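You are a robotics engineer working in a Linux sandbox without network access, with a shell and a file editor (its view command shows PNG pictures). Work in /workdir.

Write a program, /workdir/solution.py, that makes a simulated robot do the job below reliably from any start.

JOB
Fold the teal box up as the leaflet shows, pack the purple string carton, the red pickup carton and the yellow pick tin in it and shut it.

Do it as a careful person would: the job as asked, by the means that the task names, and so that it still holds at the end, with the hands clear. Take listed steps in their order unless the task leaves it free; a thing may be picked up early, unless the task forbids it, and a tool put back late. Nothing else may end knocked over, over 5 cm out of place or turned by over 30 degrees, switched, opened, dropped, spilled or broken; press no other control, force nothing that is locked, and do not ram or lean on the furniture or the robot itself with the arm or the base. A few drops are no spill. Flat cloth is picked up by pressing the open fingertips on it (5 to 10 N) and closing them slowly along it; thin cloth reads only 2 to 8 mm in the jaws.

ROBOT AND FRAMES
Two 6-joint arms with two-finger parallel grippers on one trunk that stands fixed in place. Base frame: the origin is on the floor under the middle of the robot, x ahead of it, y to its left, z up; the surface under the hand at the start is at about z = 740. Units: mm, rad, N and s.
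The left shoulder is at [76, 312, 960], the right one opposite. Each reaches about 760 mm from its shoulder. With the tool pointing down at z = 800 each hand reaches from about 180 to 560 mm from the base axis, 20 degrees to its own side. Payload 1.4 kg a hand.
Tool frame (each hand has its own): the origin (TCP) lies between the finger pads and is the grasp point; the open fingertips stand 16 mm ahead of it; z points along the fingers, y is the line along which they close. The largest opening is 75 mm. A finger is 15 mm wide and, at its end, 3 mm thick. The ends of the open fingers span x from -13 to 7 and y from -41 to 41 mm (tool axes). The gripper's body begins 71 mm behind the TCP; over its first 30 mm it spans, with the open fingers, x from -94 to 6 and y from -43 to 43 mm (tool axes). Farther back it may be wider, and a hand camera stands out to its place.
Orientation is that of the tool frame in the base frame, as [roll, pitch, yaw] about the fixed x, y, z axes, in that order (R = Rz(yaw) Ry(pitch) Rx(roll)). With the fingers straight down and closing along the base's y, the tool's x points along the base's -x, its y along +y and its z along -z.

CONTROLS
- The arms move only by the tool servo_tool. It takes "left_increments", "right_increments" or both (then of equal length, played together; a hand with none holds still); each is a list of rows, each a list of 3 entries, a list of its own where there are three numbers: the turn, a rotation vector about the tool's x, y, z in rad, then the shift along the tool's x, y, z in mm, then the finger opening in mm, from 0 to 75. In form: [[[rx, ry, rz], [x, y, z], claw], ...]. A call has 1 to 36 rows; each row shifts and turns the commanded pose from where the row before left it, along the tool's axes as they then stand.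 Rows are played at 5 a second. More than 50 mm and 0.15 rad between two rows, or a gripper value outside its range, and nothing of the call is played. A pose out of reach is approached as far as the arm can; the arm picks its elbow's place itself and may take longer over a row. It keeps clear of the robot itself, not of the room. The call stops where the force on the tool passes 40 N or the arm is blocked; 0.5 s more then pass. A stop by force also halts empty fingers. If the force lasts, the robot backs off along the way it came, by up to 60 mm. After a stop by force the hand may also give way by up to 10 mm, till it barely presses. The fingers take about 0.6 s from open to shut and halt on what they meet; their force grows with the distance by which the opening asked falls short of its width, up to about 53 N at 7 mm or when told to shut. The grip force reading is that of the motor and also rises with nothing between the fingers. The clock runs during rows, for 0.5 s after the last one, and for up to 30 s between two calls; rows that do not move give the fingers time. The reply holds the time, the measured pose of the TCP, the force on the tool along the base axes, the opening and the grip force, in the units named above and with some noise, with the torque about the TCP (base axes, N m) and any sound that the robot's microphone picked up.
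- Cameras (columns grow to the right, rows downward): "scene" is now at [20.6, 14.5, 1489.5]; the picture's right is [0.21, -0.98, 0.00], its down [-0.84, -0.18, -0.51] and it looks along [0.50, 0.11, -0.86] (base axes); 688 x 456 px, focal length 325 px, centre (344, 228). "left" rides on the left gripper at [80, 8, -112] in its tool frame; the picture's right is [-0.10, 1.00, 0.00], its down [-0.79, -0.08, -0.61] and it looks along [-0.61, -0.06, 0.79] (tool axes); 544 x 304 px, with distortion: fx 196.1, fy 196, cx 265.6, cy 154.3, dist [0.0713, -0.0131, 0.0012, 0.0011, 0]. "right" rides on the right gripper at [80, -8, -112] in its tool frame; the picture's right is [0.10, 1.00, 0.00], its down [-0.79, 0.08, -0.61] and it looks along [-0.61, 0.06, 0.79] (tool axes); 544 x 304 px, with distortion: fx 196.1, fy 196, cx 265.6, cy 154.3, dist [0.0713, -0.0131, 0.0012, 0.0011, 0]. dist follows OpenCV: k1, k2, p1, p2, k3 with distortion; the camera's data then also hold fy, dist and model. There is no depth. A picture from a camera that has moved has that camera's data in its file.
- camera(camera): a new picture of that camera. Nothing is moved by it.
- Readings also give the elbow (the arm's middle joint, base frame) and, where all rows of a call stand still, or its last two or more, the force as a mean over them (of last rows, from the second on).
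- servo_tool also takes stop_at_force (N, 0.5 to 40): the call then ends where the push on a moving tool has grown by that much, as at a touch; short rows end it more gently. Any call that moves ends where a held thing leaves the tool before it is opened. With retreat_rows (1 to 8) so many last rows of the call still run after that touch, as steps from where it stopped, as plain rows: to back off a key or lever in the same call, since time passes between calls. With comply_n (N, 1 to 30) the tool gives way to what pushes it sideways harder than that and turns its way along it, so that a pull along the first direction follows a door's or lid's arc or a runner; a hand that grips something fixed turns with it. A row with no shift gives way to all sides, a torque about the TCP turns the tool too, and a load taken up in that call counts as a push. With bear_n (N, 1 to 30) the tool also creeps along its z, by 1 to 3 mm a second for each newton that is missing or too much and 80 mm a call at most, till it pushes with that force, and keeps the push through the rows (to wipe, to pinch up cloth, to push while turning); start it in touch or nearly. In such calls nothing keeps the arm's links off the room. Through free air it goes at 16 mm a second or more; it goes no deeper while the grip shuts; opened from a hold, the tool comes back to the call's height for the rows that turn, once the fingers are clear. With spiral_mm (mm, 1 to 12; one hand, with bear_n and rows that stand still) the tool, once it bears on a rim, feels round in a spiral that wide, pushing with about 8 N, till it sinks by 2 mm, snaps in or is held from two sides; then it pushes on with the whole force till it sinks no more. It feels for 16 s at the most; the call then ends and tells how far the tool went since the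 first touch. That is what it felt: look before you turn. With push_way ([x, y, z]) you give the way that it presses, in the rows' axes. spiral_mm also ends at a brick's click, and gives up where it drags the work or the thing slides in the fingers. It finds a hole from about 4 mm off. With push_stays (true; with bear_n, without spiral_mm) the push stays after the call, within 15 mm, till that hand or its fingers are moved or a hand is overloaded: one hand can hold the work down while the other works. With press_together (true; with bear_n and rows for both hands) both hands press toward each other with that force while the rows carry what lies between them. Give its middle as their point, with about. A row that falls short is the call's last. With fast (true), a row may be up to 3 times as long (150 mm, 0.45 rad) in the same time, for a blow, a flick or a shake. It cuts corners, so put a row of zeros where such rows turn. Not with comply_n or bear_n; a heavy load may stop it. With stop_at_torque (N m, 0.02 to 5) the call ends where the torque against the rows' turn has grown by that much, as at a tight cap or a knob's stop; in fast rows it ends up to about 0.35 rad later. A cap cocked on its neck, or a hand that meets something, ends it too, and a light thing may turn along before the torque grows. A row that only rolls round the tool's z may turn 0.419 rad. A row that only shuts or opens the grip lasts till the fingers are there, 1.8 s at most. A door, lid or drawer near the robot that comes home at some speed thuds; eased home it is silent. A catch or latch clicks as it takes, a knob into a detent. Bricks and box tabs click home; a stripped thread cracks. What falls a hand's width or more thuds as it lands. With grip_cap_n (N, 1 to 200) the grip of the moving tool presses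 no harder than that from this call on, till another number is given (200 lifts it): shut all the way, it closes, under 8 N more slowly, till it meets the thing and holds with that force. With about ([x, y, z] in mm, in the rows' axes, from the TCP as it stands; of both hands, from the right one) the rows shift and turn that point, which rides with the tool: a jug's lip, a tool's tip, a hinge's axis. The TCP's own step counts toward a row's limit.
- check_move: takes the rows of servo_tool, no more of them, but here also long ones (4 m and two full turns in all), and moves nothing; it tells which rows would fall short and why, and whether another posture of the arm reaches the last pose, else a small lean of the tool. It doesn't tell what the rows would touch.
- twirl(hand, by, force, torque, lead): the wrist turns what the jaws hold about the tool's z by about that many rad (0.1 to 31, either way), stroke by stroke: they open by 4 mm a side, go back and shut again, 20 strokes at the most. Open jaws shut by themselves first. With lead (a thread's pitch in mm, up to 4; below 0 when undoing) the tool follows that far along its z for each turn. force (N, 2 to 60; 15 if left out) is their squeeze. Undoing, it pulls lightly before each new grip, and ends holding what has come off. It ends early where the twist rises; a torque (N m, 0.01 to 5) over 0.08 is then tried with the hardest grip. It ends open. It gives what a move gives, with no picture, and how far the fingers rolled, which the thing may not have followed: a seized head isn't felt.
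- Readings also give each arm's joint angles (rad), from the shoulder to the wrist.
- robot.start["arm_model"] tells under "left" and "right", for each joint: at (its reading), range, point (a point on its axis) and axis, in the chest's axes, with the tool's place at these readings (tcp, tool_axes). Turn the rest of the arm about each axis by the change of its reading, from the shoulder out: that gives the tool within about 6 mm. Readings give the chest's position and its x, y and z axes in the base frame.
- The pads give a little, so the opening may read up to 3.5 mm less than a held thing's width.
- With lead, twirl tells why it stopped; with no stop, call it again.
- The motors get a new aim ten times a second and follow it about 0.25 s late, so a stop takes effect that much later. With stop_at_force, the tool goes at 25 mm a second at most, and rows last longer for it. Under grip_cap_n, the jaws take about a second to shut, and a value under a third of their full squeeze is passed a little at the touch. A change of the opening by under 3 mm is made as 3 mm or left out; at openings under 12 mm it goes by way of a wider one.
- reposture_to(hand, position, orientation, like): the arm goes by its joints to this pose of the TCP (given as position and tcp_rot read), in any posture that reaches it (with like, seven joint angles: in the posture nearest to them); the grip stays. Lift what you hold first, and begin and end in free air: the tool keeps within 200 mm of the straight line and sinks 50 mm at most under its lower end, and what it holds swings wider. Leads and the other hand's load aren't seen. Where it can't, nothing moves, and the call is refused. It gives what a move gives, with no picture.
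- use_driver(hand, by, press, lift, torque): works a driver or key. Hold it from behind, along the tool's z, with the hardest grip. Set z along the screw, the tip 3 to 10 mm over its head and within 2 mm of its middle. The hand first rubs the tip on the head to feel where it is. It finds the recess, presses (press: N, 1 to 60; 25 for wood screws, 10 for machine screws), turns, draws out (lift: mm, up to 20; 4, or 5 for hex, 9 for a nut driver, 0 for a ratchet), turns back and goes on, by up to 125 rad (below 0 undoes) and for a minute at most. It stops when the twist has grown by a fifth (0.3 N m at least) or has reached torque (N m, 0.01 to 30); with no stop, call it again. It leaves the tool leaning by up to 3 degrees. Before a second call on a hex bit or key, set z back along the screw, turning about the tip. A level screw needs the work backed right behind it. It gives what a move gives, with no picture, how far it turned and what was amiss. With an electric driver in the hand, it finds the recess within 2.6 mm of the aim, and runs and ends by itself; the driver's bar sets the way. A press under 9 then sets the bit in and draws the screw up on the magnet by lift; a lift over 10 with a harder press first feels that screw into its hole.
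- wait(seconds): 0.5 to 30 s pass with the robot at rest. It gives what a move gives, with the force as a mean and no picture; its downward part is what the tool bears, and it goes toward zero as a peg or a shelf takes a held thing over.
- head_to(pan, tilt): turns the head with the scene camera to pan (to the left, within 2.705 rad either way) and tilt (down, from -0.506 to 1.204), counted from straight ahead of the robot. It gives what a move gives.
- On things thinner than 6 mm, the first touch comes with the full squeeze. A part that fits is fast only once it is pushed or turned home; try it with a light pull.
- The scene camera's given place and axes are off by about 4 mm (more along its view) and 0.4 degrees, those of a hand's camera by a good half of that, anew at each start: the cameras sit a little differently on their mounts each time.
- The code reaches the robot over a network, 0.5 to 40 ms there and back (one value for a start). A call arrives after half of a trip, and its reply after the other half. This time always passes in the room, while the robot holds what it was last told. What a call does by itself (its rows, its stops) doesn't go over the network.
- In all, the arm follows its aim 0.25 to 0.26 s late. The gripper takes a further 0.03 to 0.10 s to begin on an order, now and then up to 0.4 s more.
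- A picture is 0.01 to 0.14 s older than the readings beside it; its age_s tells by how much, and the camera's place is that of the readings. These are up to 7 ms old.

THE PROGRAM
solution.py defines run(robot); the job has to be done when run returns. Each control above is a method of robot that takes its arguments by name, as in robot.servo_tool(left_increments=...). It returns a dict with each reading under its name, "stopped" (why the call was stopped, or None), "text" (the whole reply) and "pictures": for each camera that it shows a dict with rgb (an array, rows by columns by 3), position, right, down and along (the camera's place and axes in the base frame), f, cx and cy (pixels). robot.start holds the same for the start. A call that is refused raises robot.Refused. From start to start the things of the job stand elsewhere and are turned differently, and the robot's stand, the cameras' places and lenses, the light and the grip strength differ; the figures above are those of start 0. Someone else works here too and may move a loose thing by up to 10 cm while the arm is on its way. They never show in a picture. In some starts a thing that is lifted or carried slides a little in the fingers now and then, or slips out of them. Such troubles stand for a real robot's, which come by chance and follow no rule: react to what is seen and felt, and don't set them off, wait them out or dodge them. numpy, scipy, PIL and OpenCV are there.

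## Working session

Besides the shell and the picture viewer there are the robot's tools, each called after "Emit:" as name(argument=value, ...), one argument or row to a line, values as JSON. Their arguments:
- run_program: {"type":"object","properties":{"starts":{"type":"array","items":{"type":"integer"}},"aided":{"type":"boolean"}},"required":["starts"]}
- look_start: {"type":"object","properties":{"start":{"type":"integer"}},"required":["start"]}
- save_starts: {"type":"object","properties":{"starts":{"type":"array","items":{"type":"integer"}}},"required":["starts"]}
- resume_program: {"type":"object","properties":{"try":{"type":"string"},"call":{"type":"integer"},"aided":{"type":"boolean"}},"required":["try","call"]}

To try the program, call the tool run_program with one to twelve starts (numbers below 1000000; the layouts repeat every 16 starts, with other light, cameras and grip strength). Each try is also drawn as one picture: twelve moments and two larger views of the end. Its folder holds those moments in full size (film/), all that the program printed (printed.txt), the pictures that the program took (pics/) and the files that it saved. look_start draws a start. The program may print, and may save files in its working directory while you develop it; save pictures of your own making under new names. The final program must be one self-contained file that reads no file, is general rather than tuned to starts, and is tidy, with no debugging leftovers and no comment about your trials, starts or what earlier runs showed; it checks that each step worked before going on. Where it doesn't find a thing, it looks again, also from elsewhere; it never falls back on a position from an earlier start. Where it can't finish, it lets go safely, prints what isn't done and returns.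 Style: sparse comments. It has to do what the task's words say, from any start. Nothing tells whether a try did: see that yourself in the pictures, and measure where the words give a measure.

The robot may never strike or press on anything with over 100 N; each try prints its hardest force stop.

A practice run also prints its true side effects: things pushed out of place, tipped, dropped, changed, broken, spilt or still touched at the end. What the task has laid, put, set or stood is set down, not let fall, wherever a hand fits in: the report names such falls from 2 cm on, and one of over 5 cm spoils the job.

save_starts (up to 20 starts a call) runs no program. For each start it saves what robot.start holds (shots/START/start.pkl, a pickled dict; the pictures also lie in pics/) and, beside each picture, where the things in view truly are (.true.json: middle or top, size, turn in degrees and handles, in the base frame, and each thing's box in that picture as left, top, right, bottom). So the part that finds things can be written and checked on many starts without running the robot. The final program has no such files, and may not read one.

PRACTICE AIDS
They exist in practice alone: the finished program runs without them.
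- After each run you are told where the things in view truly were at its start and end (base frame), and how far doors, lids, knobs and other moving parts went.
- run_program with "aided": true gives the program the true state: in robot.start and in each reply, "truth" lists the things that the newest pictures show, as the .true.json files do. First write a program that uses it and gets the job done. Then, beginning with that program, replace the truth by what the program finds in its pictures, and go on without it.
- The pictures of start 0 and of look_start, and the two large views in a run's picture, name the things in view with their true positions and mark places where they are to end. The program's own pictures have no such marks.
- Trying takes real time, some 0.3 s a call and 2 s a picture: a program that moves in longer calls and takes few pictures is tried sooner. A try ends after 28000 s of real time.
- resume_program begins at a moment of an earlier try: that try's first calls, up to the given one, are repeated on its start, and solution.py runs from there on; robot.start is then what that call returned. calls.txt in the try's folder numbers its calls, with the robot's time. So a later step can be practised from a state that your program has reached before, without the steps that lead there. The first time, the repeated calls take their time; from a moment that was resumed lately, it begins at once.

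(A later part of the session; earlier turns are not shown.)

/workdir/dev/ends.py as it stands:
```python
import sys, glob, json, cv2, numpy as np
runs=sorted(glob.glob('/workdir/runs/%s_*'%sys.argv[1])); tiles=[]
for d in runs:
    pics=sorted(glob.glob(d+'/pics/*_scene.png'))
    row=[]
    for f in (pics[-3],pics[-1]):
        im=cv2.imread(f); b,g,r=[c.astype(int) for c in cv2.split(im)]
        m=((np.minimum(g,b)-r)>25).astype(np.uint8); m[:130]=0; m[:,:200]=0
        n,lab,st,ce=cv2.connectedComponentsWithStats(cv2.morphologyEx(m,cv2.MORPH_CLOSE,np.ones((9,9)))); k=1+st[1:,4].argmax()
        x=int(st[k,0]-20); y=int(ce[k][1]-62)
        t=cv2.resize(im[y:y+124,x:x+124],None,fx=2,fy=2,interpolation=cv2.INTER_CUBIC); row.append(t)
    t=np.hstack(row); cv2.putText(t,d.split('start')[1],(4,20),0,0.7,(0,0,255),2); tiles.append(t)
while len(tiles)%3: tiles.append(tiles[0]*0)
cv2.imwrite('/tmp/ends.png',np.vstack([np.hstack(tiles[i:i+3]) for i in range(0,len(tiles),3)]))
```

Emit:
run_program(
  starts=[134,138,139,140,141,142,143,144,145,146,150,152],
)

```text
start 134: the program ran to its end; ended at 954 s after 362 calls; force stops 0; side effects: none; picture: runs/101_start134/film.png
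truly, at the start (base frame, mm): teal box middle [343.0, -217.0, 741.0], turned -172.0 degrees; purple string carton middle [590.0, 100.0, 750.0], turned -137.0 degrees; teal box inside top [343.0, -219.0, 743.0], turned -172.0 degrees; red pickup carton middle [430.0, 142.0, 753.0], turned 91.0 degrees; yellow pick tin middle [475.0, 29.0, 749.0], turned 32.0 degrees; teal box front wall middle [327.0, -100.0, 741.0], turned to -0.0 degrees (shut 90.0, open 0.0); teal box wall top middle [323.0, -70.0, 741.0], turned to -0.0 degrees (shut 90.0, open 0.0); teal box right side middle [216.0, -234.0, 741.0], turned to 0.0 degrees (shut 90.0, open 0.0); teal box right front ear middle [200.0, -118.0, 741.0], turned to -0.0 degrees (shut 90.0, open 0.0); caddy middle [400.0, 340.0, 756.0], turned -90.0 degrees; teal box inner wall middle [319.0, -41.0, 741.0], turned to -0.0 degrees (shut 90.0, open 0.0); teal box left side middle [470.0, -200.0, 741.0], turned to 0.0 degrees (shut 90.0, open 0.0); teal box left front ear middle [454.0, -84.0, 741.0], turned to -0.0 degrees (shut 90.0, open 0.0); teal box back wall middle [358.0, -335.0, 741.0], turned to -0.0 degrees (shut 90.0, open 0.0); teal box right back ear middle [231.0, -351.0, 741.0], turned to 0.0 degrees (shut 90.0, open 0.0); teal box left back ear middle [485.0, -317.0, 741.0], turned to 0.0 degrees (shut 90.0, open 0.0)
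truly, at the end (base frame, mm): teal box middle [427.0, -119.0, 741.0], turned 176.0 degrees; red pickup carton middle [466.0, -95.0, 756.0], turned 176.0 degrees; yellow pick tin middle [385.0, -91.0, 752.0], turned -4.0 degrees; caddy middle [400.0, 340.0, 756.0], turned -90.0 degrees; teal box back wall middle [421.0, -212.0, 768.0], turned to 87.5 degrees (shut 90.0, open 0.0)
truly, parts that move: teal box front wall turns from 90 (shut) to 0 (open) degrees: -0 at the start, -0.7 to 90.6 on the way, 89.5 at the end; teal box wall top turns from 90 (shut) to 0 (open) degrees: -0 at the start, -0 to 98.3 on the way, 85.7 at the end; teal box right side turns from 90 (shut) to 0 (open) degrees: 0 at the start, -5.7 to 147.8 on the way, 89.8 at the end; teal box right front ear turns from 90 (shut) to 0 (open) degrees: -0 at the start, -27.8 to 149 on the way, 89.6 at the end; teal box inner wall turns from 90 (shut) to 0 (open) degrees: -0 at the start, -0 to 112.5 on the way, 93.5 at the end; teal box left side turns from 90 (shut) to 0 (open) degrees: 0 at the start, 0 to 149.8 on the way, 90 at the end; teal box left front ear turns from 90 (shut) to 0 (open) degrees: -0 at the start, -35.2 to 149.5 on the way, 89.6 at the end; teal box back wall turns from 90 (shut) to 0 (open) degrees: -0 at the start, -2.3 to 90.5 on the way, 87.5 at the end
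The box is folded, packed and shut.

start 138: the program ran to its end; ended at 888 s after 351 calls; force stops 0; side effects: none; picture: runs/101_start138/film.png
truly, at the start (base frame, mm): teal box middle [467.0, -91.0, 741.0], turned 157.0 degrees; purple string carton middle [458.0, 285.0, 750.0], turned 90.0 degrees; teal box inside top [466.0, -92.0, 743.0], turned 157.0 degrees; red pickup carton middle [363.0, 221.0, 753.0], turned -100.0 degrees; yellow pick tin middle [609.0, 233.0, 749.0], turned 47.0 degrees; teal box right side middle [349.0, -40.0, 741.0], turned to 0.0 degrees (shut 90.0, open 0.0); teal box right back ear middle [303.0, -148.0, 741.0], turned to 0.0 degrees (shut 90.0, open 0.0); teal box right front ear middle [395.0, 68.0, 741.0], turned to -0.0 degrees (shut 90.0, open 0.0); teal box right lid wing middle [266.0, -260.0, 741.0], turned to 0.0 degrees (shut 90.0, open 0.0); teal box back wall middle [420.0, -199.0, 741.0], turned to -0.0 degrees (shut 90.0, open 0.0); teal box front wall middle [513.0, 18.0, 741.0], turned to -0.0 degrees (shut 90.0, open 0.0); teal box lid middle [376.0, -303.0, 741.0], turned to -0.0 degrees (shut 90.0, open 0.0); teal box wall top middle [525.0, 46.0, 741.0], turned to -0.0 degrees (shut 90.0, open 0.0); teal box inner wall middle [537.0, 73.0, 741.0], turned to -0.0 degrees (shut 90.0, open 0.0); teal box left side middle [585.0, -141.0, 741.0], turned to 0.0 degrees (shut 90.0, open 0.0); teal box left back ear middle [538.0, -249.0, 741.0], turned to 0.0 degrees (shut 90.0, open 0.0)
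truly, at the end (base frame, mm): yellow pick tin middle [371.0, -98.0, 752.0], turned 86.0 degrees; caddy middle [500.0, 490.0, 756.0], turned -90.0 degrees; teal box back wall middle [414.0, -216.0, 768.0], turned to 87.6 degrees (shut 90.0, open 0.0)
truly, parts that move: teal box right side turns from 90 (shut) to 0 (open) degrees: 0 at the start, -4.3 to 147 on the way, 89.5 at the end; teal box right back ear turns from 90 (shut) to 0 (open) degrees: 0 at the start, -26.6 to 149.4 on the way, 89.5 at the end; teal box right front ear turns from 90 (shut) to 0 (open) degrees: -0 at the start, -26.2 to 148.7 on the way, 89.6 at the end; teal box right lid wing turns from 90 (shut) to 0 (open) degrees: 0 at the start, -1.9 to 153.1 on the way, 90.8 at the end; teal box back wall turns from 90 (shut) to 0 (open) degrees: -0 at the start, -1.8 to 90.5 on the way, 87.6 at the end; teal box front wall turns from 90 (shut) to 0 (open) degrees: -0 at the start, -2.5 to 90.6 on the way, 89.5 at the end; teal box lid turns from 90 (shut) to 0 (open) degrees: -0 at the start, -1.2 to 91.7 on the way, 91.7 at the end; teal box wall top turns from 90 (shut) to 0 (open) degrees: -0 at the start, -0 to 97.2 on the way, 86.9 at the end
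Setback while trying to pack the yellow pick tin: the yellow pick tin is not where it was.
The box is folded, packed and shut.

start 139: the program ran to its end; ended at 976 s after 367 calls; force stops 0; side effects: none; picture: runs/101_start139/film.png
truly, at the start (base frame, mm): teal box middle [463.0, -275.0, 741.0], turned 178.0 degrees; purple string carton middle [480.0, 65.0, 750.0], turned 57.0 degrees; teal box inside top [463.0, -277.0, 743.0], turned 178.0 degrees; red pickup carton middle [326.0, 52.0, 753.0], turned 90.0 degrees; yellow pick tin middle [589.0, -2.0, 749.0], turned 166.0 degrees; teal box right side middle [335.0, -270.0, 741.0], turned to 0.0 degrees (shut 90.0, open 0.0); teal box right front ear middle [340.0, -152.0, 741.0], turned to -0.0 degrees (shut 90.0, open 0.0); teal box right back ear middle [330.0, -387.0, 741.0], turned to 0.0 degrees (shut 90.0, open 0.0); caddy middle [450.0, 290.0, 756.0], turned -90.0 degrees; teal box front wall middle [468.0, -157.0, 741.0], turned to -0.0 degrees (shut 90.0, open 0.0); teal box wall top middle [469.0, -127.0, 741.0], turned to -0.0 degrees (shut 90.0, open 0.0); teal box back wall middle [458.0, -393.0, 741.0], turned to -0.0 degrees (shut 90.0, open 0.0); teal box inner wall middle [470.0, -98.0, 741.0], turned to -0.0 degrees (shut 90.0, open 0.0); teal box right lid wing middle [335.0, -505.0, 741.0], turned to 0.0 degrees (shut 90.0, open 0.0); teal box left side middle [591.0, -280.0, 741.0], turned to 0.0 degrees (shut 90.0, open 0.0); teal box lid middle [453.0, -506.0, 741.0], turned to 0.0 degrees (shut 90.0, open 0.0)
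truly, at the end (base frame, mm): red pickup carton middle [469.0, -75.0, 756.0], turned 177.0 degrees; yellow pick tin middle [384.0, -76.0, 752.0], turned 177.0 degrees; caddy middle [450.0, 290.0, 756.0], turned -90.0 degrees; teal box back wall middle [426.0, -193.0, 768.0], turned to 90.3 degrees (shut 90.0, open 0.0)
truly, parts that move: teal box right side turns from 90 (shut) to 0 (open) degrees: 0 at the start, -3.8 to 147.6 on the way, 89.4 at the end; teal box right front ear turns from 90 (shut) to 0 (open) degrees: -0 at the start, -27.8 to 149.4 on the way, 89.6 at the end; teal box right back ear turns from 90 (shut) to 0 (open) degrees: 0 at the start, -27.8 to 149.5 on the way, 90 at the end; teal box front wall turns from 90 (shut) to 0 (open) degrees: -0 at the start, -1 to 90.6 on the way, 89.5 at the end; teal box wall top turns from 90 (shut) to 0 (open) degrees: -0 at the start, -0 to 97.4 on the way, 82.8 at the end; teal box back wall turns from 90 (shut) to 0 (open) degrees: -0 at the start, -2.8 to 90.5 on the way, 90.3 at the end; teal box inner wall turns from 90 (shut) to 0 (open) degrees: -0 at the start, -0 to 109.8 on the way, 96.3 at the end; teal box right lid wing turns from 90 (shut) to 0 (open) degrees: 0 at the start, 0 to 152.3 on the way, 90.3 at the end
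Setback while trying to pack the purple string carton: the purple string carton is not where it was.
The box is folded, packed and shut.

start 140: the program ran to its end; ended at 860 s after 330 calls; force stops 0; side effects: none; picture: runs/101_start140/film.png
truly, at the start (base frame, mm): teal box middle [385.0, -103.0, 741.0], turned 175.0 degrees; purple string carton middle [433.0, 239.0, 750.0], turned 83.0 degrees; teal box inside top [384.0, -105.0, 743.0], turned 175.0 degrees; red pickup carton middle [308.0, 204.0, 753.0], turned 78.0 degrees; yellow pick tin middle [551.0, 213.0, 749.0], turned -179.0 degrees; teal box right side middle [257.0, -93.0, 741.0], turned to 0.0 degrees (shut 90.0, open 0.0); teal box front wall middle [394.0, 15.0, 741.0], turned to -0.0 degrees (shut 90.0, open 0.0); teal box right front ear middle [266.0, 24.0, 741.0], turned to -0.0 degrees (shut 90.0, open 0.0); teal box wall top middle [397.0, 45.0, 741.0], turned to -0.0 degrees (shut 90.0, open 0.0); teal box back wall middle [375.0, -221.0, 741.0], turned to -0.0 degrees (shut 90.0, open 0.0); teal box right back ear middle [248.0, -210.0, 741.0], turned to 0.0 degrees (shut 90.0, open 0.0); teal box inner wall middle [399.0, 74.0, 741.0], turned to -0.0 degrees (shut 90.0, open 0.0); teal box left side middle [512.0, -113.0, 741.0], turned to 0.0 degrees (shut 90.0, open 0.0); teal box left front ear middle [522.0, 4.0, 741.0], turned to -0.0 degrees (shut 90.0, open 0.0); caddy middle [450.0, 440.0, 756.0], turned -90.0 degrees; teal box left back ear middle [503.0, -230.0, 741.0], turned to 0.0 degrees (shut 90.0, open 0.0)
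truly, at the end (base frame, mm): yellow pick tin middle [382.0, -92.0, 752.0], turned 176.0 degrees; caddy middle [450.0, 440.0, 756.0], turned -90.0 degrees
truly, parts that move: teal box right side turns from 90 (shut) to 0 (open) degrees: 0 at the start, -4 to 147.5 on the way, 89.8 at the end; teal box front wall turns from 90 (shut) to 0 (open) degrees: -0 at the start, -2.2 to 90.6 on the way, 89.5 at the end; teal box right front ear turns from 90 (shut) to 0 (open) degrees: -0 at the start, -31 to 149.5 on the way, 89.6 at the end; teal box wall top turns from 90 (shut) to 0 (open) degrees: -0 at the start, -0 to 97.4 on the way, 89.5 at the end; teal box back wall turns from 90 (shut) to 0 (open) degrees: -0 at the start, -1.4 to 90.5 on the way, 87.6 at the end; teal box right back ear turns from 90 (shut) to 0 (open) degrees: 0 at the start, -30.9 to 149.1 on the way, 89.5 at the end; teal box inner wall turns from 90 (shut) to 0 (open) degrees: -0 at the start, -0 to 109.8 on the way, 89.7 at the end; teal box left side turns from 90 (shut) to 0 (open) degrees: 0 at the start, 0 to 149.7 on the way, 89.9 at the end
The box is folded, packed and shut.

start 141: the program ran to its end; ended at 885 s after 337 calls; force stops 0; side effects: none; picture: runs/101_start141/film.png
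truly, at the start (base frame, mm): teal box middle [426.0, -109.0, 741.0], turned 176.0 degrees; purple string carton middle [493.0, 240.0, 750.0], turned 107.0 degrees; teal box inside top [426.0, -111.0, 743.0], turned 176.0 degrees; red pickup carton middle [368.0, 161.0, 753.0], turned 169.0 degrees; yellow pick tin middle [606.0, 185.0, 749.0], turned 130.0 degrees; teal box right side middle [298.0, -100.0, 741.0], turned to 0.0 degrees (shut 90.0, open 0.0); teal box right back ear middle [291.0, -218.0, 741.0], turned to 0.0 degrees (shut 90.0, open 0.0); teal box back wall middle [418.0, -227.0, 741.0], turned to -0.0 degrees (shut 90.0, open 0.0); teal box right front ear middle [307.0, 17.0, 741.0], turned to -0.0 degrees (shut 90.0, open 0.0); teal box front wall middle [435.0, 9.0, 741.0], turned to -0.0 degrees (shut 90.0, open 0.0); teal box inner wall middle [439.0, 68.0, 741.0], turned to -0.0 degrees (shut 90.0, open 0.0); teal box right lid wing middle [293.0, -335.0, 741.0], turned to 0.0 degrees (shut 90.0, open 0.0); teal box wall top middle [437.0, 39.0, 741.0], turned to -0.0 degrees (shut 90.0, open 0.0); teal box lid middle [410.0, -340.0, 741.0], turned to 0.0 degrees (shut 90.0, open 0.0); teal box left side middle [554.0, -118.0, 741.0], turned to 0.0 degrees (shut 90.0, open 0.0); teal box left back ear middle [546.0, -235.0, 741.0], turned to 0.0 degrees (shut 90.0, open 0.0)
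truly, at the end (base frame, mm): purple string carton middle [423.0, -165.0, 753.0], turned 176.0 degrees; yellow pick tin middle [379.0, -87.0, 752.0], turned 177.0 degrees; caddy middle [450.0, 440.0, 756.0], turned -90.0 degrees; teal box right back ear middle [351.0, -197.0, 768.0], turned to 89.4 degrees (shut 90.0, open 0.0); teal box back wall middle [423.0, -206.0, 768.0], turned to 87.5 degrees (shut 90.0, open 0.0); teal box left back ear middle [496.0, -206.0, 768.0], turned to 89.5 degrees (shut 90.0, open 0.0)
truly, parts that move: teal box right side turns from 90 (shut) to 0 (open) degrees: 0 at the start, -4.3 to 147.1 on the way, 89.4 at the end; teal box right back ear turns from 90 (shut) to 0 (open) degrees: 0 at the start, -26.8 to 149.4 on the way, 89.4 at the end; teal box back wall turns from 90 (shut) to 0 (open) degrees: -0 at the start, -1.3 to 90.5 on the way, 87.5 at the end; teal box right front ear turns from 90 (shut) to 0 (open) degrees: -0 at the start, -26.5 to 149 on the way, 89.6 at the end; teal box front wall turns from 90 (shut) to 0 (open) degrees: -0 at the start, -1.6 to 90.6 on the way, 89.5 at the end; teal box inner wall turns from 90 (shut) to 0 (open) degrees: -0 at the start, -0 to 109.8 on the way, 93.2 at the end; teal box right lid wing turns from 90 (shut) to 0 (open) degrees: 0 at the start, 0 to 153.5 on the way, 91.1 at the end; teal box wall top turns from 90 (shut) to 0 (open) degrees: -0 at the start, -0 to 98.1 on the way, 86 at the end
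The box is folded, packed and shut.

start 142: the program ran to its end; ended at 897 s after 346 calls; force stops 0; side effects: none; picture: runs/101_start142/film.png
truly, at the start (base frame, mm): teal box middle [467.0, -186.0, 741.0], turned 176.0 degrees; purple string carton middle [396.0, 158.0, 750.0], turned -78.0 degrees; teal box inside top [467.0, -187.0, 743.0], turned 176.0 degrees; red pickup carton middle [311.0, 123.0, 753.0], turned -86.0 degrees; yellow pick tin middle [525.0, 174.0, 749.0], turned 151.0 degrees; teal box right side middle [339.0, -176.0, 741.0], turned to 0.0 degrees (shut 90.0, open 0.0); teal box right front ear middle [348.0, -59.0, 741.0], turned to -0.0 degrees (shut 90.0, open 0.0); teal box inner wall middle [480.0, -9.0, 741.0], turned to -0.0 degrees (shut 90.0, open 0.0); teal box right back ear middle [331.0, -294.0, 741.0], turned to 0.0 degrees (shut 90.0, open 0.0); teal box wall top middle [478.0, -38.0, 741.0], turned to -0.0 degrees (shut 90.0, open 0.0); teal box front wall middle [476.0, -68.0, 741.0], turned to -0.0 degrees (shut 90.0, open 0.0); teal box back wall middle [458.0, -304.0, 741.0], turned to -0.0 degrees (shut 90.0, open 0.0); caddy middle [450.0, 390.0, 756.0], turned -90.0 degrees; teal box right lid wing middle [332.0, -411.0, 741.0], turned to 0.0 degrees (shut 90.0, open 0.0); teal box lid middle [450.0, -416.0, 741.0], turned to 0.0 degrees (shut 90.0, open 0.0); teal box left side middle [595.0, -195.0, 741.0], turned to 0.0 degrees (shut 90.0, open 0.0)
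truly, at the end (base frame, mm): teal box middle [417.0, -123.0, 741.0], turned 175.0 degrees; purple string carton middle [408.0, -177.0, 753.0], turned -4.0 degrees; yellow pick tin middle [370.0, -96.0, 752.0], turned 174.0 degrees; caddy middle [450.0, 390.0, 756.0], turned -90.0 degrees; teal box back wall middle [409.0, -214.0, 768.0], turned to 90.0 degrees (shut 90.0, open 0.0)
truly, parts that move: teal box right side turns from 90 (shut) to 0 (open) degrees: 0 at the start, -4.2 to 147.3 on the way, 89.4 at the end; teal box right front ear turns from 90 (shut) to 0 (open) degrees: -0 at the start, -27 to 148.9 on the way, 89.6 at the end; teal box inner wall turns from 90 (shut) to 0 (open) degrees: -0 at the start, -1.5 to 109.5 on the way, 93.1 at the end; teal box right back ear turns from 90 (shut) to 0 (open) degrees: 0 at the start, -27.3 to 149.6 on the way, 89.6 at the end; teal box wall top turns from 90 (shut) to 0 (open) degrees: -0 at the start, -0 to 98.3 on the way, 86.1 at the end; teal box front wall turns from 90 (shut) to 0 (open) degrees: -0 at the start, -1.1 to 90.6 on the way, 89.5 at the end; teal box back wall turns from 90 (shut) to 0 (open) degrees: -0 at the start, -2.1 to 90.5 on the way, 90 at the end; teal box right lid wing turns from 90 (shut) to 0 (open) degrees: 0 at the start, 0 to 153.1 on the way, 90.8 at the end
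Setback while trying to pack the red pickup carton: the red pickup carton is not where it was.
The box is folded, packed and shut.

start 143: the program ran to its end; ended at 872 s after 343 calls; force stops 0; side effects: none; picture: runs/101_start143/film.png
truly, at the start (base frame, mm): teal box middle [472.0, -116.0, 741.0], turned 174.0 degrees; purple string carton middle [491.0, 149.0, 750.0], turned 21.0 degrees; teal box inside top [472.0, -118.0, 743.0], turned 174.0 degrees; red pickup carton middle [362.0, 146.0, 753.0], turned -67.0 degrees; yellow pick tin middle [636.0, 211.0, 749.0], turned -49.0 degrees; teal box right side middle [344.0, -104.0, 741.0], turned to 0.0 degrees (shut 90.0, open 0.0); teal box right front ear middle [356.0, 13.0, 741.0], turned to -0.0 degrees (shut 90.0, open 0.0); teal box right back ear middle [333.0, -221.0, 741.0], turned to 0.0 degrees (shut 90.0, open 0.0); teal box front wall middle [483.0, 2.0, 741.0], turned to -0.0 degrees (shut 90.0, open 0.0); teal box back wall middle [460.0, -234.0, 741.0], turned to -0.0 degrees (shut 90.0, open 0.0); teal box wall top middle [486.0, 31.0, 741.0], turned to -0.0 degrees (shut 90.0, open 0.0); teal box inner wall middle [489.0, 61.0, 741.0], turned to -0.0 degrees (shut 90.0, open 0.0); teal box right lid wing middle [332.0, -338.0, 741.0], turned to 0.0 degrees (shut 90.0, open 0.0); teal box left side middle [599.0, -129.0, 741.0], turned to 0.0 degrees (shut 90.0, open 0.0); teal box lid middle [449.0, -346.0, 741.0], turned to 0.0 degrees (shut 90.0, open 0.0); caddy middle [500.0, 390.0, 756.0], turned -90.0 degrees
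truly, at the end (base frame, mm): purple string carton middle [420.0, -179.0, 753.0], turned -4.0 degrees; yellow pick tin middle [373.0, -102.0, 752.0], turned -5.0 degrees; caddy middle [500.0, 390.0, 756.0], turned -90.0 degrees; teal box back wall middle [416.0, -218.0, 768.0], turned to 89.9 degrees (shut 90.0, open 0.0); teal box left back ear middle [489.0, -220.0, 768.0], turned to 89.6 degrees (shut 90.0, open 0.0)
truly, parts that move: teal box right side turns from 90 (shut) to 0 (open) degrees: 0 at the start, -4.8 to 147.1 on the way, 89.4 at the end; teal box right front ear turns from 90 (shut) to 0 (open) degrees: -0 at the start, -26.2 to 149 on the way, 89.6 at the end; teal box right back ear turns from 90 (shut) to 0 (open) degrees: 0 at the start, -26.6 to 149 on the way, 89.6 at the end; teal box front wall turns from 90 (shut) to 0 (open) degrees: -0 at the start, -3 to 90.6 on the way, 89.5 at the end; teal box back wall turns from 90 (shut) to 0 (open) degrees: -0 at the start, -1.6 to 90.5 on the way, 89.9 at the end; teal box wall top turns from 90 (shut) to 0 (open) degrees: -0 at the start, -0 to 98.1 on the way, 86.9 at the end; teal box inner wall turns from 90 (shut) to 0 (open) degrees: -0 at the start, -0 to 108.8 on the way, 92.3 at the end; teal box right lid wing turns from 90 (shut) to 0 (open) degrees: 0 at the start, 0 to 152.5 on the way, 90.5 at the end
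The box is folded, packed and shut.

start 144: the program ran to its end; ended at 905 s after 357 calls; force stops 0; side effects: none; picture: runs/101_start144/film.png
truly, at the start (base frame, mm): teal box middle [500.0, -110.0, 741.0], turned 166.0 degrees; purple string carton middle [521.0, 194.0, 750.0], turned 102.0 degrees; teal box inside top [500.0, -112.0, 743.0], turned 166.0 degrees; red pickup carton middle [395.0, 247.0, 753.0], turned 86.0 degrees; yellow pick tin middle [615.0, 166.0, 749.0], turned 29.0 degrees; teal box right side middle [376.0, -79.0, 741.0], turned to 0.0 degrees (shut 90.0, open 0.0); teal box right back ear middle [348.0, -193.0, 741.0], turned to 0.0 degrees (shut 90.0, open 0.0); teal box right front ear middle [405.0, 35.0, 741.0], turned to -0.0 degrees (shut 90.0, open 0.0); teal box back wall middle [472.0, -225.0, 741.0], turned to -0.0 degrees (shut 90.0, open 0.0); teal box right lid wing middle [329.0, -310.0, 741.0], turned to 0.0 degrees (shut 90.0, open 0.0); teal box front wall middle [529.0, 4.0, 741.0], turned to -0.0 degrees (shut 90.0, open 0.0); teal box wall top middle [536.0, 33.0, 741.0], turned to -0.0 degrees (shut 90.0, open 0.0); teal box inner wall middle [543.0, 62.0, 741.0], turned to -0.0 degrees (shut 90.0, open 0.0); teal box lid middle [444.0, -335.0, 741.0], turned to 0.0 degrees (shut 90.0, open 0.0); caddy middle [500.0, 440.0, 756.0], turned -90.0 degrees; teal box left side middle [625.0, -141.0, 741.0], turned to 0.0 degrees (shut 90.0, open 0.0)
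truly, at the end (base frame, mm): yellow pick tin middle [390.0, -89.0, 752.0], turned -4.0 degrees; caddy middle [500.0, 440.0, 756.0], turned -90.0 degrees
truly, parts that move: teal box right side turns from 90 (shut) to 0 (open) degrees: 0 at the start, -6.5 to 147.2 on the way, 89.4 at the end; teal box right back ear turns from 90 (shut) to 0 (open) degrees: 0 at the start, -27.2 to 149.4 on the way, 89.6 at the end; teal box right front ear turns from 90 (shut) to 0 (open) degrees: -0 at the start, -26.9 to 149.2 on the way, 89.6 at the end; teal box back wall turns from 90 (shut) to 0 (open) degrees: -0 at the start, -1.8 to 90.5 on the way, 89.6 at the end; teal box right lid wing turns from 90 (shut) to 0 (open) degrees: 0 at the start, -0.7 to 152.2 on the way, 90.3 at the end; teal box front wall turns from 90 (shut) to 0 (open) degrees: -0 at the start, -2.2 to 90.6 on the way, 89.5 at the end; teal box wall top turns from 90 (shut) to 0 (open) degrees: -0 at the start, -0 to 96.4 on the way, 83 at the end; teal box inner wall turns from 90 (shut) to 0 (open) degrees: -0 at the start, -0 to 109.2 on the way, 96.1 at the end
The box is folded, packed and shut.

start 145: the program ran to its end; ended at 827 s after 316 calls; force stops 0; side effects: none; picture: runs/101_start145/film.png
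truly, at the start (base frame, mm): teal box middle [424.0, -125.0, 741.0], turned -177.0 degrees; purple string carton middle [483.0, 184.0, 750.0], turned -95.0 degrees; teal box inside top [424.0, -127.0, 743.0], turned -177.0 degrees; red pickup carton middle [396.0, 186.0, 753.0], turned -102.0 degrees; yellow pick tin middle [656.0, 148.0, 749.0], turned -2.0 degrees; teal box right side middle [296.0, -132.0, 741.0], turned to -0.0 degrees (shut 90.0, open 0.0); teal box right front ear middle [290.0, -14.0, 741.0], turned to -0.0 degrees (shut 90.0, open 0.0); teal box right back ear middle [302.0, -249.0, 741.0], turned to 0.0 degrees (shut 90.0, open 0.0); teal box front wall middle [418.0, -7.0, 741.0], turned to -0.0 degrees (shut 90.0, open 0.0); teal box inner wall middle [415.0, 52.0, 741.0], turned to -0.0 degrees (shut 90.0, open 0.0); teal box wall top middle [416.0, 23.0, 741.0], turned to -0.0 degrees (shut 90.0, open 0.0); teal box back wall middle [430.0, -243.0, 741.0], turned to -0.0 degrees (shut 90.0, open 0.0); teal box left side middle [552.0, -118.0, 741.0], turned to 0.0 degrees (shut 90.0, open 0.0); teal box right lid wing middle [318.0, -366.0, 741.0], turned to 0.0 degrees (shut 90.0, open 0.0); teal box left front ear middle [546.0, -1.0, 741.0], turned to -0.0 degrees (shut 90.0, open 0.0); teal box lid middle [436.0, -356.0, 741.0], turned to 0.0 degrees (shut 90.0, open 0.0)
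truly, at the end (base frame, mm): yellow pick tin middle [379.0, -103.0, 752.0], turned -4.0 degrees; caddy middle [500.0, 440.0, 756.0], turned -90.0 degrees
truly, parts that move: teal box right side turns from 90 (shut) to 0 (open) degrees: -0 at the start, -4.1 to 147.5 on the way, 89.6 at the end; teal box right front ear turns from 90 (shut) to 0 (open) degrees: -0 at the start, -27.6 to 149.3 on the way, 89.6 at the end; teal box right back ear turns from 90 (shut) to 0 (open) degrees: 0 at the start, -27.8 to 149.3 on the way, 89.5 at the end; teal box front wall turns from 90 (shut) to 0 (open) degrees: -0 at the start, -0.3 to 90.5 on the way, 89.5 at the end; teal box inner wall turns from 90 (shut) to 0 (open) degrees: -0 at the start, -0 to 109.1 on the way, 89.7 at the end; teal box wall top turns from 90 (shut) to 0 (open) degrees: -0 at the start, -0 to 98.2 on the way, 89.5 at the end; teal box back wall turns from 90 (shut) to 0 (open) degrees: -0 at the start, -1.8 to 90.5 on the way, 87.6 at the end; teal box left side turns from 90 (shut) to 0 (open) degrees: 0 at the start, 0 to 150.3 on the way, 89.8 at the end
The box is folded, packed and shut.

start 146: the program ran to its end; ended at 903 s after 349 calls; force stops 0; side effects: none; picture: runs/101_start146/film.png
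truly, at the start (base frame, mm): teal box middle [418.0, -189.0, 741.0], turned 163.0 degrees; purple string carton middle [600.0, 76.0, 750.0], turned 0.0 degrees; teal box inside top [418.0, -191.0, 743.0], turned 163.0 degrees; red pickup carton middle [455.0, 86.0, 753.0], turned 3.0 degrees; yellow pick tin middle [401.0, 172.0, 749.0], turned -155.0 degrees; teal box right side middle [296.0, -151.0, 741.0], turned to 0.0 degrees (shut 90.0, open 0.0); teal box right front ear middle [331.0, -39.0, 741.0], turned to -0.0 degrees (shut 90.0, open 0.0); teal box right back ear middle [261.0, -263.0, 741.0], turned to 0.0 degrees (shut 90.0, open 0.0); teal box front wall middle [453.0, -76.0, 741.0], turned to -0.0 degrees (shut 90.0, open 0.0); teal box back wall middle [383.0, -302.0, 741.0], turned to -0.0 degrees (shut 90.0, open 0.0); teal box wall top middle [462.0, -48.0, 741.0], turned to -0.0 degrees (shut 90.0, open 0.0); teal box inner wall middle [471.0, -20.0, 741.0], turned to -0.0 degrees (shut 90.0, open 0.0); caddy middle [450.0, 340.0, 756.0], turned -90.0 degrees; teal box right lid wing middle [236.0, -378.0, 741.0], turned to 0.0 degrees (shut 90.0, open 0.0); teal box left side middle [541.0, -227.0, 741.0], turned to 0.0 degrees (shut 90.0, open 0.0); teal box lid middle [349.0, -410.0, 741.0], turned to 0.0 degrees (shut 90.0, open 0.0)
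truly, at the end (base frame, mm): yellow pick tin middle [381.0, -85.0, 752.0], turned 177.0 degrees; caddy middle [450.0, 340.0, 756.0], turned -90.0 degrees; teal box back wall middle [418.0, -202.0, 768.0], turned to 90.1 degrees (shut 90.0, open 0.0)
truly, parts that move: teal box right side turns from 90 (shut) to 0 (open) degrees: 0 at the start, -4.3 to 147.5 on the way, 89.4 at the end; teal box right front ear turns from 90 (shut) to 0 (open) degrees: -0 at the start, -27.7 to 149 on the way, 89.6 at the end; teal box right back ear turns from 90 (shut) to 0 (open) degrees: 0 at the start, -27.8 to 149.1 on the way, 89.7 at the end; teal box front wall turns from 90 (shut) to 0 (open) degrees: -0 at the start, -1.2 to 90.6 on the way, 89.5 at the end; teal box back wall turns from 90 (shut) to 0 (open) degrees: -0 at the start, -1.8 to 90.5 on the way, 90.1 at the end; teal box wall top turns from 90 (shut) to 0 (open) degrees: -0 at the start, -0 to 97.9 on the way, 82.6 at the end; teal box inner wall turns from 90 (shut) to 0 (open) degrees: -0 at the start, -0 to 110.5 on the way, 96.5 at the end; teal box right lid wing turns from 90 (shut) to 0 (open) degrees: 0 at the start, 0 to 152 on the way, 90.2 at the end
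Setback while trying to lay the blank out: a pose was out of reach.
The box is folded, packed and shut.

start 150: the program ran to its end; ended at 971 s after 368 calls; force stops 0; side effects: none; picture: runs/101_start150/film.png
truly, at the start (base frame, mm): teal box middle [343.0, -217.0, 741.0], turned -172.0 degrees; purple string carton middle [590.0, 100.0, 750.0], turned -137.0 degrees; teal box inside top [343.0, -219.0, 743.0], turned -172.0 degrees; red pickup carton middle [430.0, 142.0, 753.0], turned 91.0 degrees; yellow pick tin middle [475.0, 29.0, 749.0], turned 32.0 degrees; teal box right side middle [216.0, -234.0, 741.0], turned to 0.0 degrees (shut 90.0, open 0.0); teal box back wall middle [358.0, -335.0, 741.0], turned to -0.0 degrees (shut 90.0, open 0.0); teal box front wall middle [327.0, -100.0, 741.0], turned to -0.0 degrees (shut 90.0, open 0.0); teal box inner wall middle [319.0, -41.0, 741.0], turned to -0.0 degrees (shut 90.0, open 0.0); teal box left side middle [470.0, -200.0, 741.0], turned to 0.0 degrees (shut 90.0, open 0.0); teal box wall top middle [323.0, -70.0, 741.0], turned to -0.0 degrees (shut 90.0, open 0.0); teal box right back ear middle [231.0, -351.0, 741.0], turned to 0.0 degrees (shut 90.0, open 0.0); teal box right front ear middle [200.0, -118.0, 741.0], turned to -0.0 degrees (shut 90.0, open 0.0); teal box left back ear middle [485.0, -317.0, 741.0], turned to 0.0 degrees (shut 90.0, open 0.0); teal box left front ear middle [454.0, -84.0, 741.0], turned to -0.0 degrees (shut 90.0, open 0.0); teal box lid middle [373.0, -447.0, 741.0], turned to 0.0 degrees (shut 90.0, open 0.0)
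truly, at the end (base frame, mm): teal box middle [425.0, -116.0, 741.0], turned 177.0 degrees; red pickup carton middle [464.0, -95.0, 756.0], turned 177.0 degrees; yellow pick tin middle [384.0, -91.0, 752.0], turned -2.0 degrees; caddy middle [400.0, 340.0, 756.0], turned -90.0 degrees
truly, parts that move: teal box right side turns from 90 (shut) to 0 (open) degrees: 0 at the start, -5.1 to 148.3 on the way, 90 at the end; teal box back wall turns from 90 (shut) to 0 (open) degrees: -0 at the start, -1.2 to 90.5 on the way, 90.5 at the end; teal box front wall turns from 90 (shut) to 0 (open) degrees: -0 at the start, -1.3 to 90.6 on the way, 89.5 at the end; teal box inner wall turns from 90 (shut) to 0 (open) degrees: -0 at the start, -0.2 to 108.6 on the way, 92.8 at the end; teal box left side turns from 90 (shut) to 0 (open) degrees: 0 at the start, 0 to 149.8 on the way, 90.1 at the end; teal box wall top turns from 90 (shut) to 0 (open) degrees: -0 at the start, -0 to 98.3 on the way, 86.4 at the end; teal box right back ear turns from 90 (shut) to 0 (open) degrees: 0 at the start, -28.8 to 148.9 on the way, 90 at the end; teal box right front ear turns from 90 (shut) to 0 (open) degrees: -0 at the start, -28.4 to 148.7 on the way, 89.6 at the end
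The box is folded, packed and shut.

start 152: the program ran to its end; ended at 1017 s after 396 calls; force stops 0; side effects: none; picture: runs/101_start152/film.png
truly, at the start (base frame, mm): teal box middle [491.0, -193.0, 741.0], turned -165.0 degrees; purple string carton middle [517.0, 121.0, 750.0], turned -96.0 degrees; teal box inside top [492.0, -195.0, 743.0], turned -165.0 degrees; red pickup carton middle [403.0, 125.0, 753.0], turned -91.0 degrees; yellow pick tin middle [664.0, 6.0, 749.0], turned 178.0 degrees; teal box right side middle [368.0, -227.0, 741.0], turned to 0.0 degrees (shut 90.0, open 0.0); teal box right front ear middle [337.0, -114.0, 741.0], turned to -0.0 degrees (shut 90.0, open 0.0); teal box right back ear middle [399.0, -341.0, 741.0], turned to 0.0 degrees (shut 90.0, open 0.0); teal box inner wall middle [444.0, -22.0, 741.0], turned to -0.0 degrees (shut 90.0, open 0.0); teal box front wall middle [460.0, -79.0, 741.0], turned to -0.0 degrees (shut 90.0, open 0.0); teal box wall top middle [452.0, -50.0, 741.0], turned to -0.0 degrees (shut 90.0, open 0.0); teal box back wall middle [523.0, -307.0, 741.0], turned to -0.0 degrees (shut 90.0, open 0.0); teal box right lid wing middle [440.0, -451.0, 741.0], turned to 0.0 degrees (shut 90.0, open 0.0); teal box left side middle [615.0, -159.0, 741.0], turned to 0.0 degrees (shut 90.0, open 0.0); teal box left front ear middle [583.0, -46.0, 741.0], turned to -0.0 degrees (shut 90.0, open 0.0); teal box lid middle [553.0, -416.0, 741.0], turned to 0.0 degrees (shut 90.0, open 0.0)
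truly, at the end (base frame, mm): teal box middle [435.0, -119.0, 741.0], turned 176.0 degrees; purple string carton middle [426.0, -168.0, 753.0], turned -5.0 degrees; red pickup carton middle [476.0, -94.0, 756.0], turned -5.0 degrees; yellow pick tin middle [388.0, -90.0, 752.0], turned 174.0 degrees; teal box right back ear middle [357.0, -202.0, 768.0], turned to 89.5 degrees (shut 90.0, open 0.0); teal box back wall middle [428.0, -211.0, 768.0], turned to 88.0 degrees (shut 90.0, open 0.0); caddy middle [550.0, 340.0, 756.0], turned -90.0 degrees
truly, parts that move: teal box right side turns from 90 (shut) to 0 (open) degrees: 0 at the start, -4.1 to 144.6 on the way, 89.5 at the end; teal box right front ear turns from 90 (shut) to 0 (open) degrees: -0 at the start, -19.4 to 149.8 on the way, 89.6 at the end; teal box right back ear turns from 90 (shut) to 0 (open) degrees: 0 at the start, -19.6 to 149.5 on the way, 89.5 at the end; teal box inner wall turns from 90 (shut) to 0 (open) degrees: -0 at the start, -0 to 111.4 on the way, 97.5 at the end; teal box front wall turns from 90 (shut) to 0 (open) degrees: -0 at the start, -1.5 to 90.6 on the way, 89.5 at the end; teal box wall top turns from 90 (shut) to 0 (open) degrees: -0 at the start, -0 to 98.1 on the way, 81.7 at the end; teal box back wall turns from 90 (shut) to 0 (open) degrees: -0 at the start, -1.5 to 90.5 on the way, 88 at the end; teal box right lid wing turns from 90 (shut) to 0 (open) degrees: 0 at the start, 0 to 152 on the way, 90.2 at the end
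Setback while trying to pack the red pickup carton: the red pickup carton is not where it was.
Setback while trying to pack the yellow pick tin: the yellow pick tin does not lie well inside.
The box is folded, packed and shut.
```

```bash
cd /workdir; cp solution.py /tmp/solution_101.py; cmp solution.py runs/101_start152/solution.py && echo same; python3 dev/ends.py 101; grep -n "open(\|imwrite\|truth\|pickle\|LOG\|PEEK\|print(" solution.py; grep -n "#" solution.py | grep -v "# ---" | cut -c1-190; wc -l solution.py; ls runs/101_start152/pics/*.png | tail -28 | xargs -n1 basename | tr '\n' ' '
```

```text
same
2070:                print(f'Setback while trying to {what}: {trouble}.')
2081:            print('Not done:', '; '.join(what for what, _ in steps[k:]))
2083:    print('The box is folded, packed and shut.')
107:    # joint offsets (deg), shoulder turn (deg) and shift, camera shift and turn (deg), sag of the joints (deg)
246:# On the flat blank x runs to the far side and y to the front wall.
247:# panel: parent, a point of its crease, the way it runs from there
272:# Once creased, the front wall either stays rolled in or springs open.
275:# least, likeliest and greatest angles
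636:# A place is (x, y, heading) of an item that lies flat; a stance is (middle, rotation) of one that may not.
638:# length, width, height, radius of the corners; slot in the box
765:# A move is {arm: poses}, played together; a plan is a list of moves; an option is (cost, plan).
768:# Card that gives way in the jaws stops a call, and so may a fingertip that slides down onto the base. Both arms then lose their aims.
919:            # A row that fell short has left the aim unknown; this move sets it anew.
1055:# The flat blank turns about the centre of its friction as it slides.
1057:# Place and direction of pushes at its edge, and of a drag on that centre.
1463:        # At the far ears the sloping edge of the finger faces the side wall, so it has to keep off the crease.
1710:                # The more the fingers lean, the farther they have to stay from the near side.
1763:                # In the shade of the walls an item shows less of its colour.
1926:        # A lid that has been down before is pushed near its crease, or its wings land on the ears.
2083 solution.py
316_scene.png 317_scene.png 319_scene.png 322_right.png 325_left.png 336_scene.png 337_scene.png 339_left.png 348_scene.png 349_scene.png 351_left.png 360_scene.png 362_scene.png 365_right.png 368_left.png 370_scene.png 371_scene.png 373_scene.png 376_right.png 379_left.png 389_scene.png 390_scene.png 391_scene.png 393_left.png 402_scene.png 407_scene.png 415_scene.png 426_scene.png 
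```

View /tmp/ends.png

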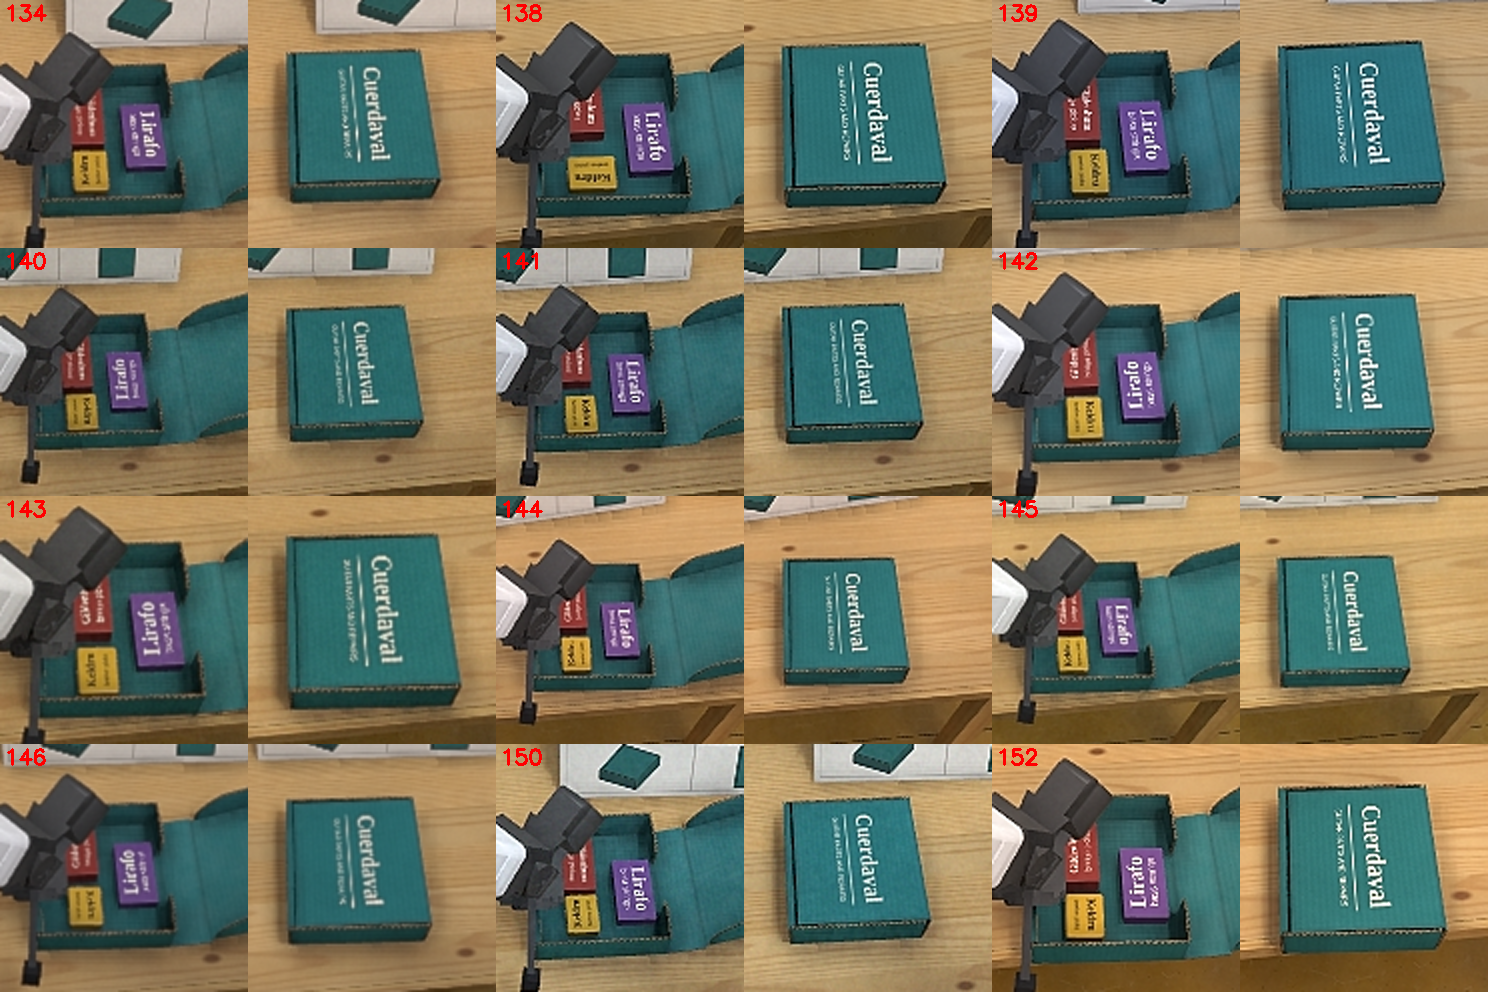

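```bash
cd /workdir; for p in $(ls runs | cut -d_ -f1 | sort -u | tail -32); do n=$(ls -d runs/${p}_* | wc -l); ok=$(grep -l "folded, packed and shut" runs/${p}_*/printed.txt 2>/dev/null | wc -l); dev=$(grep -l "class Dev" runs/${p}_*/solution.py 2>/dev/null | wc -l); echo "$p n=$n ok=$ok dev=$dev $(ls -d runs/${p}_* | sed 's/.*_start//' | tr '\n' ' ')"; done
```

```text
069 n=1 ok=0 dev=0 1 
070 n=3 ok=0 dev=3 0 3 8 
071 n=3 ok=0 dev=3 0 11 3 
072 n=1 ok=0 dev=1 0 
073 n=1 ok=0 dev=1 0 
074 n=1 ok=0 dev=1 0 
075 n=1 ok=0 dev=1 0 
076 n=6 ok=0 dev=6 1 11 3 5 6 8 
077 n=8 ok=0 dev=8 1 11 3 4 5 6 8 9 
078 n=1 ok=0 dev=0 1 
079 n=12 ok=0 dev=12 1 10 12 13 14 2 3 4 5 6 7 8 
080 n=12 ok=0 dev=12 0 12 13 15 2 25 27 3 4 5 6 8 
081 n=8 ok=0 dev=8 33 36 37 39 40 41 42 45 
082 n=12 ok=0 dev=12 48 49 51 52 54 55 56 58 60 61 62 63 
083 n=10 ok=0 dev=10 3 33 39 4 45 48 49 52 54 8 
084 n=1 ok=0 dev=1 48 
085 n=10 ok=0 dev=10 3 4 45 52 54 64 65 66 70 71 
086 n=12 ok=12 dev=0 80 81 82 83 84 85 86 87 88 89 90 91 
087 n=2 ok=0 dev=2 82 87 
088 n=1 ok=0 dev=0 87 
089 n=12 ok=10 dev=0 100 101 102 104 92 93 94 95 96 97 98 99 
091 n=1 ok=0 dev=1 96 
092 n=1 ok=0 dev=1 96 
093 n=1 ok=0 dev=1 96 
094 n=1 ok=0 dev=1 101 
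095 n=1 ok=0 dev=1 101 
096 n=12 ok=12 dev=0 105 106 107 108 109 110 111 112 113 114 115 116 
097 n=1 ok=0 dev=1 101 
098 n=1 ok=0 dev=1 101 
099 n=12 ok=11 dev=0 117 118 119 120 121 122 123 124 125 126 131 132 
100 n=12 ok=12 dev=0 127 128 129 130 131 133 134 135 136 137 147 148 
101 n=12 ok=12 dev=0 134 138 139 140 141 142 143 144 145 146 150 152 
```

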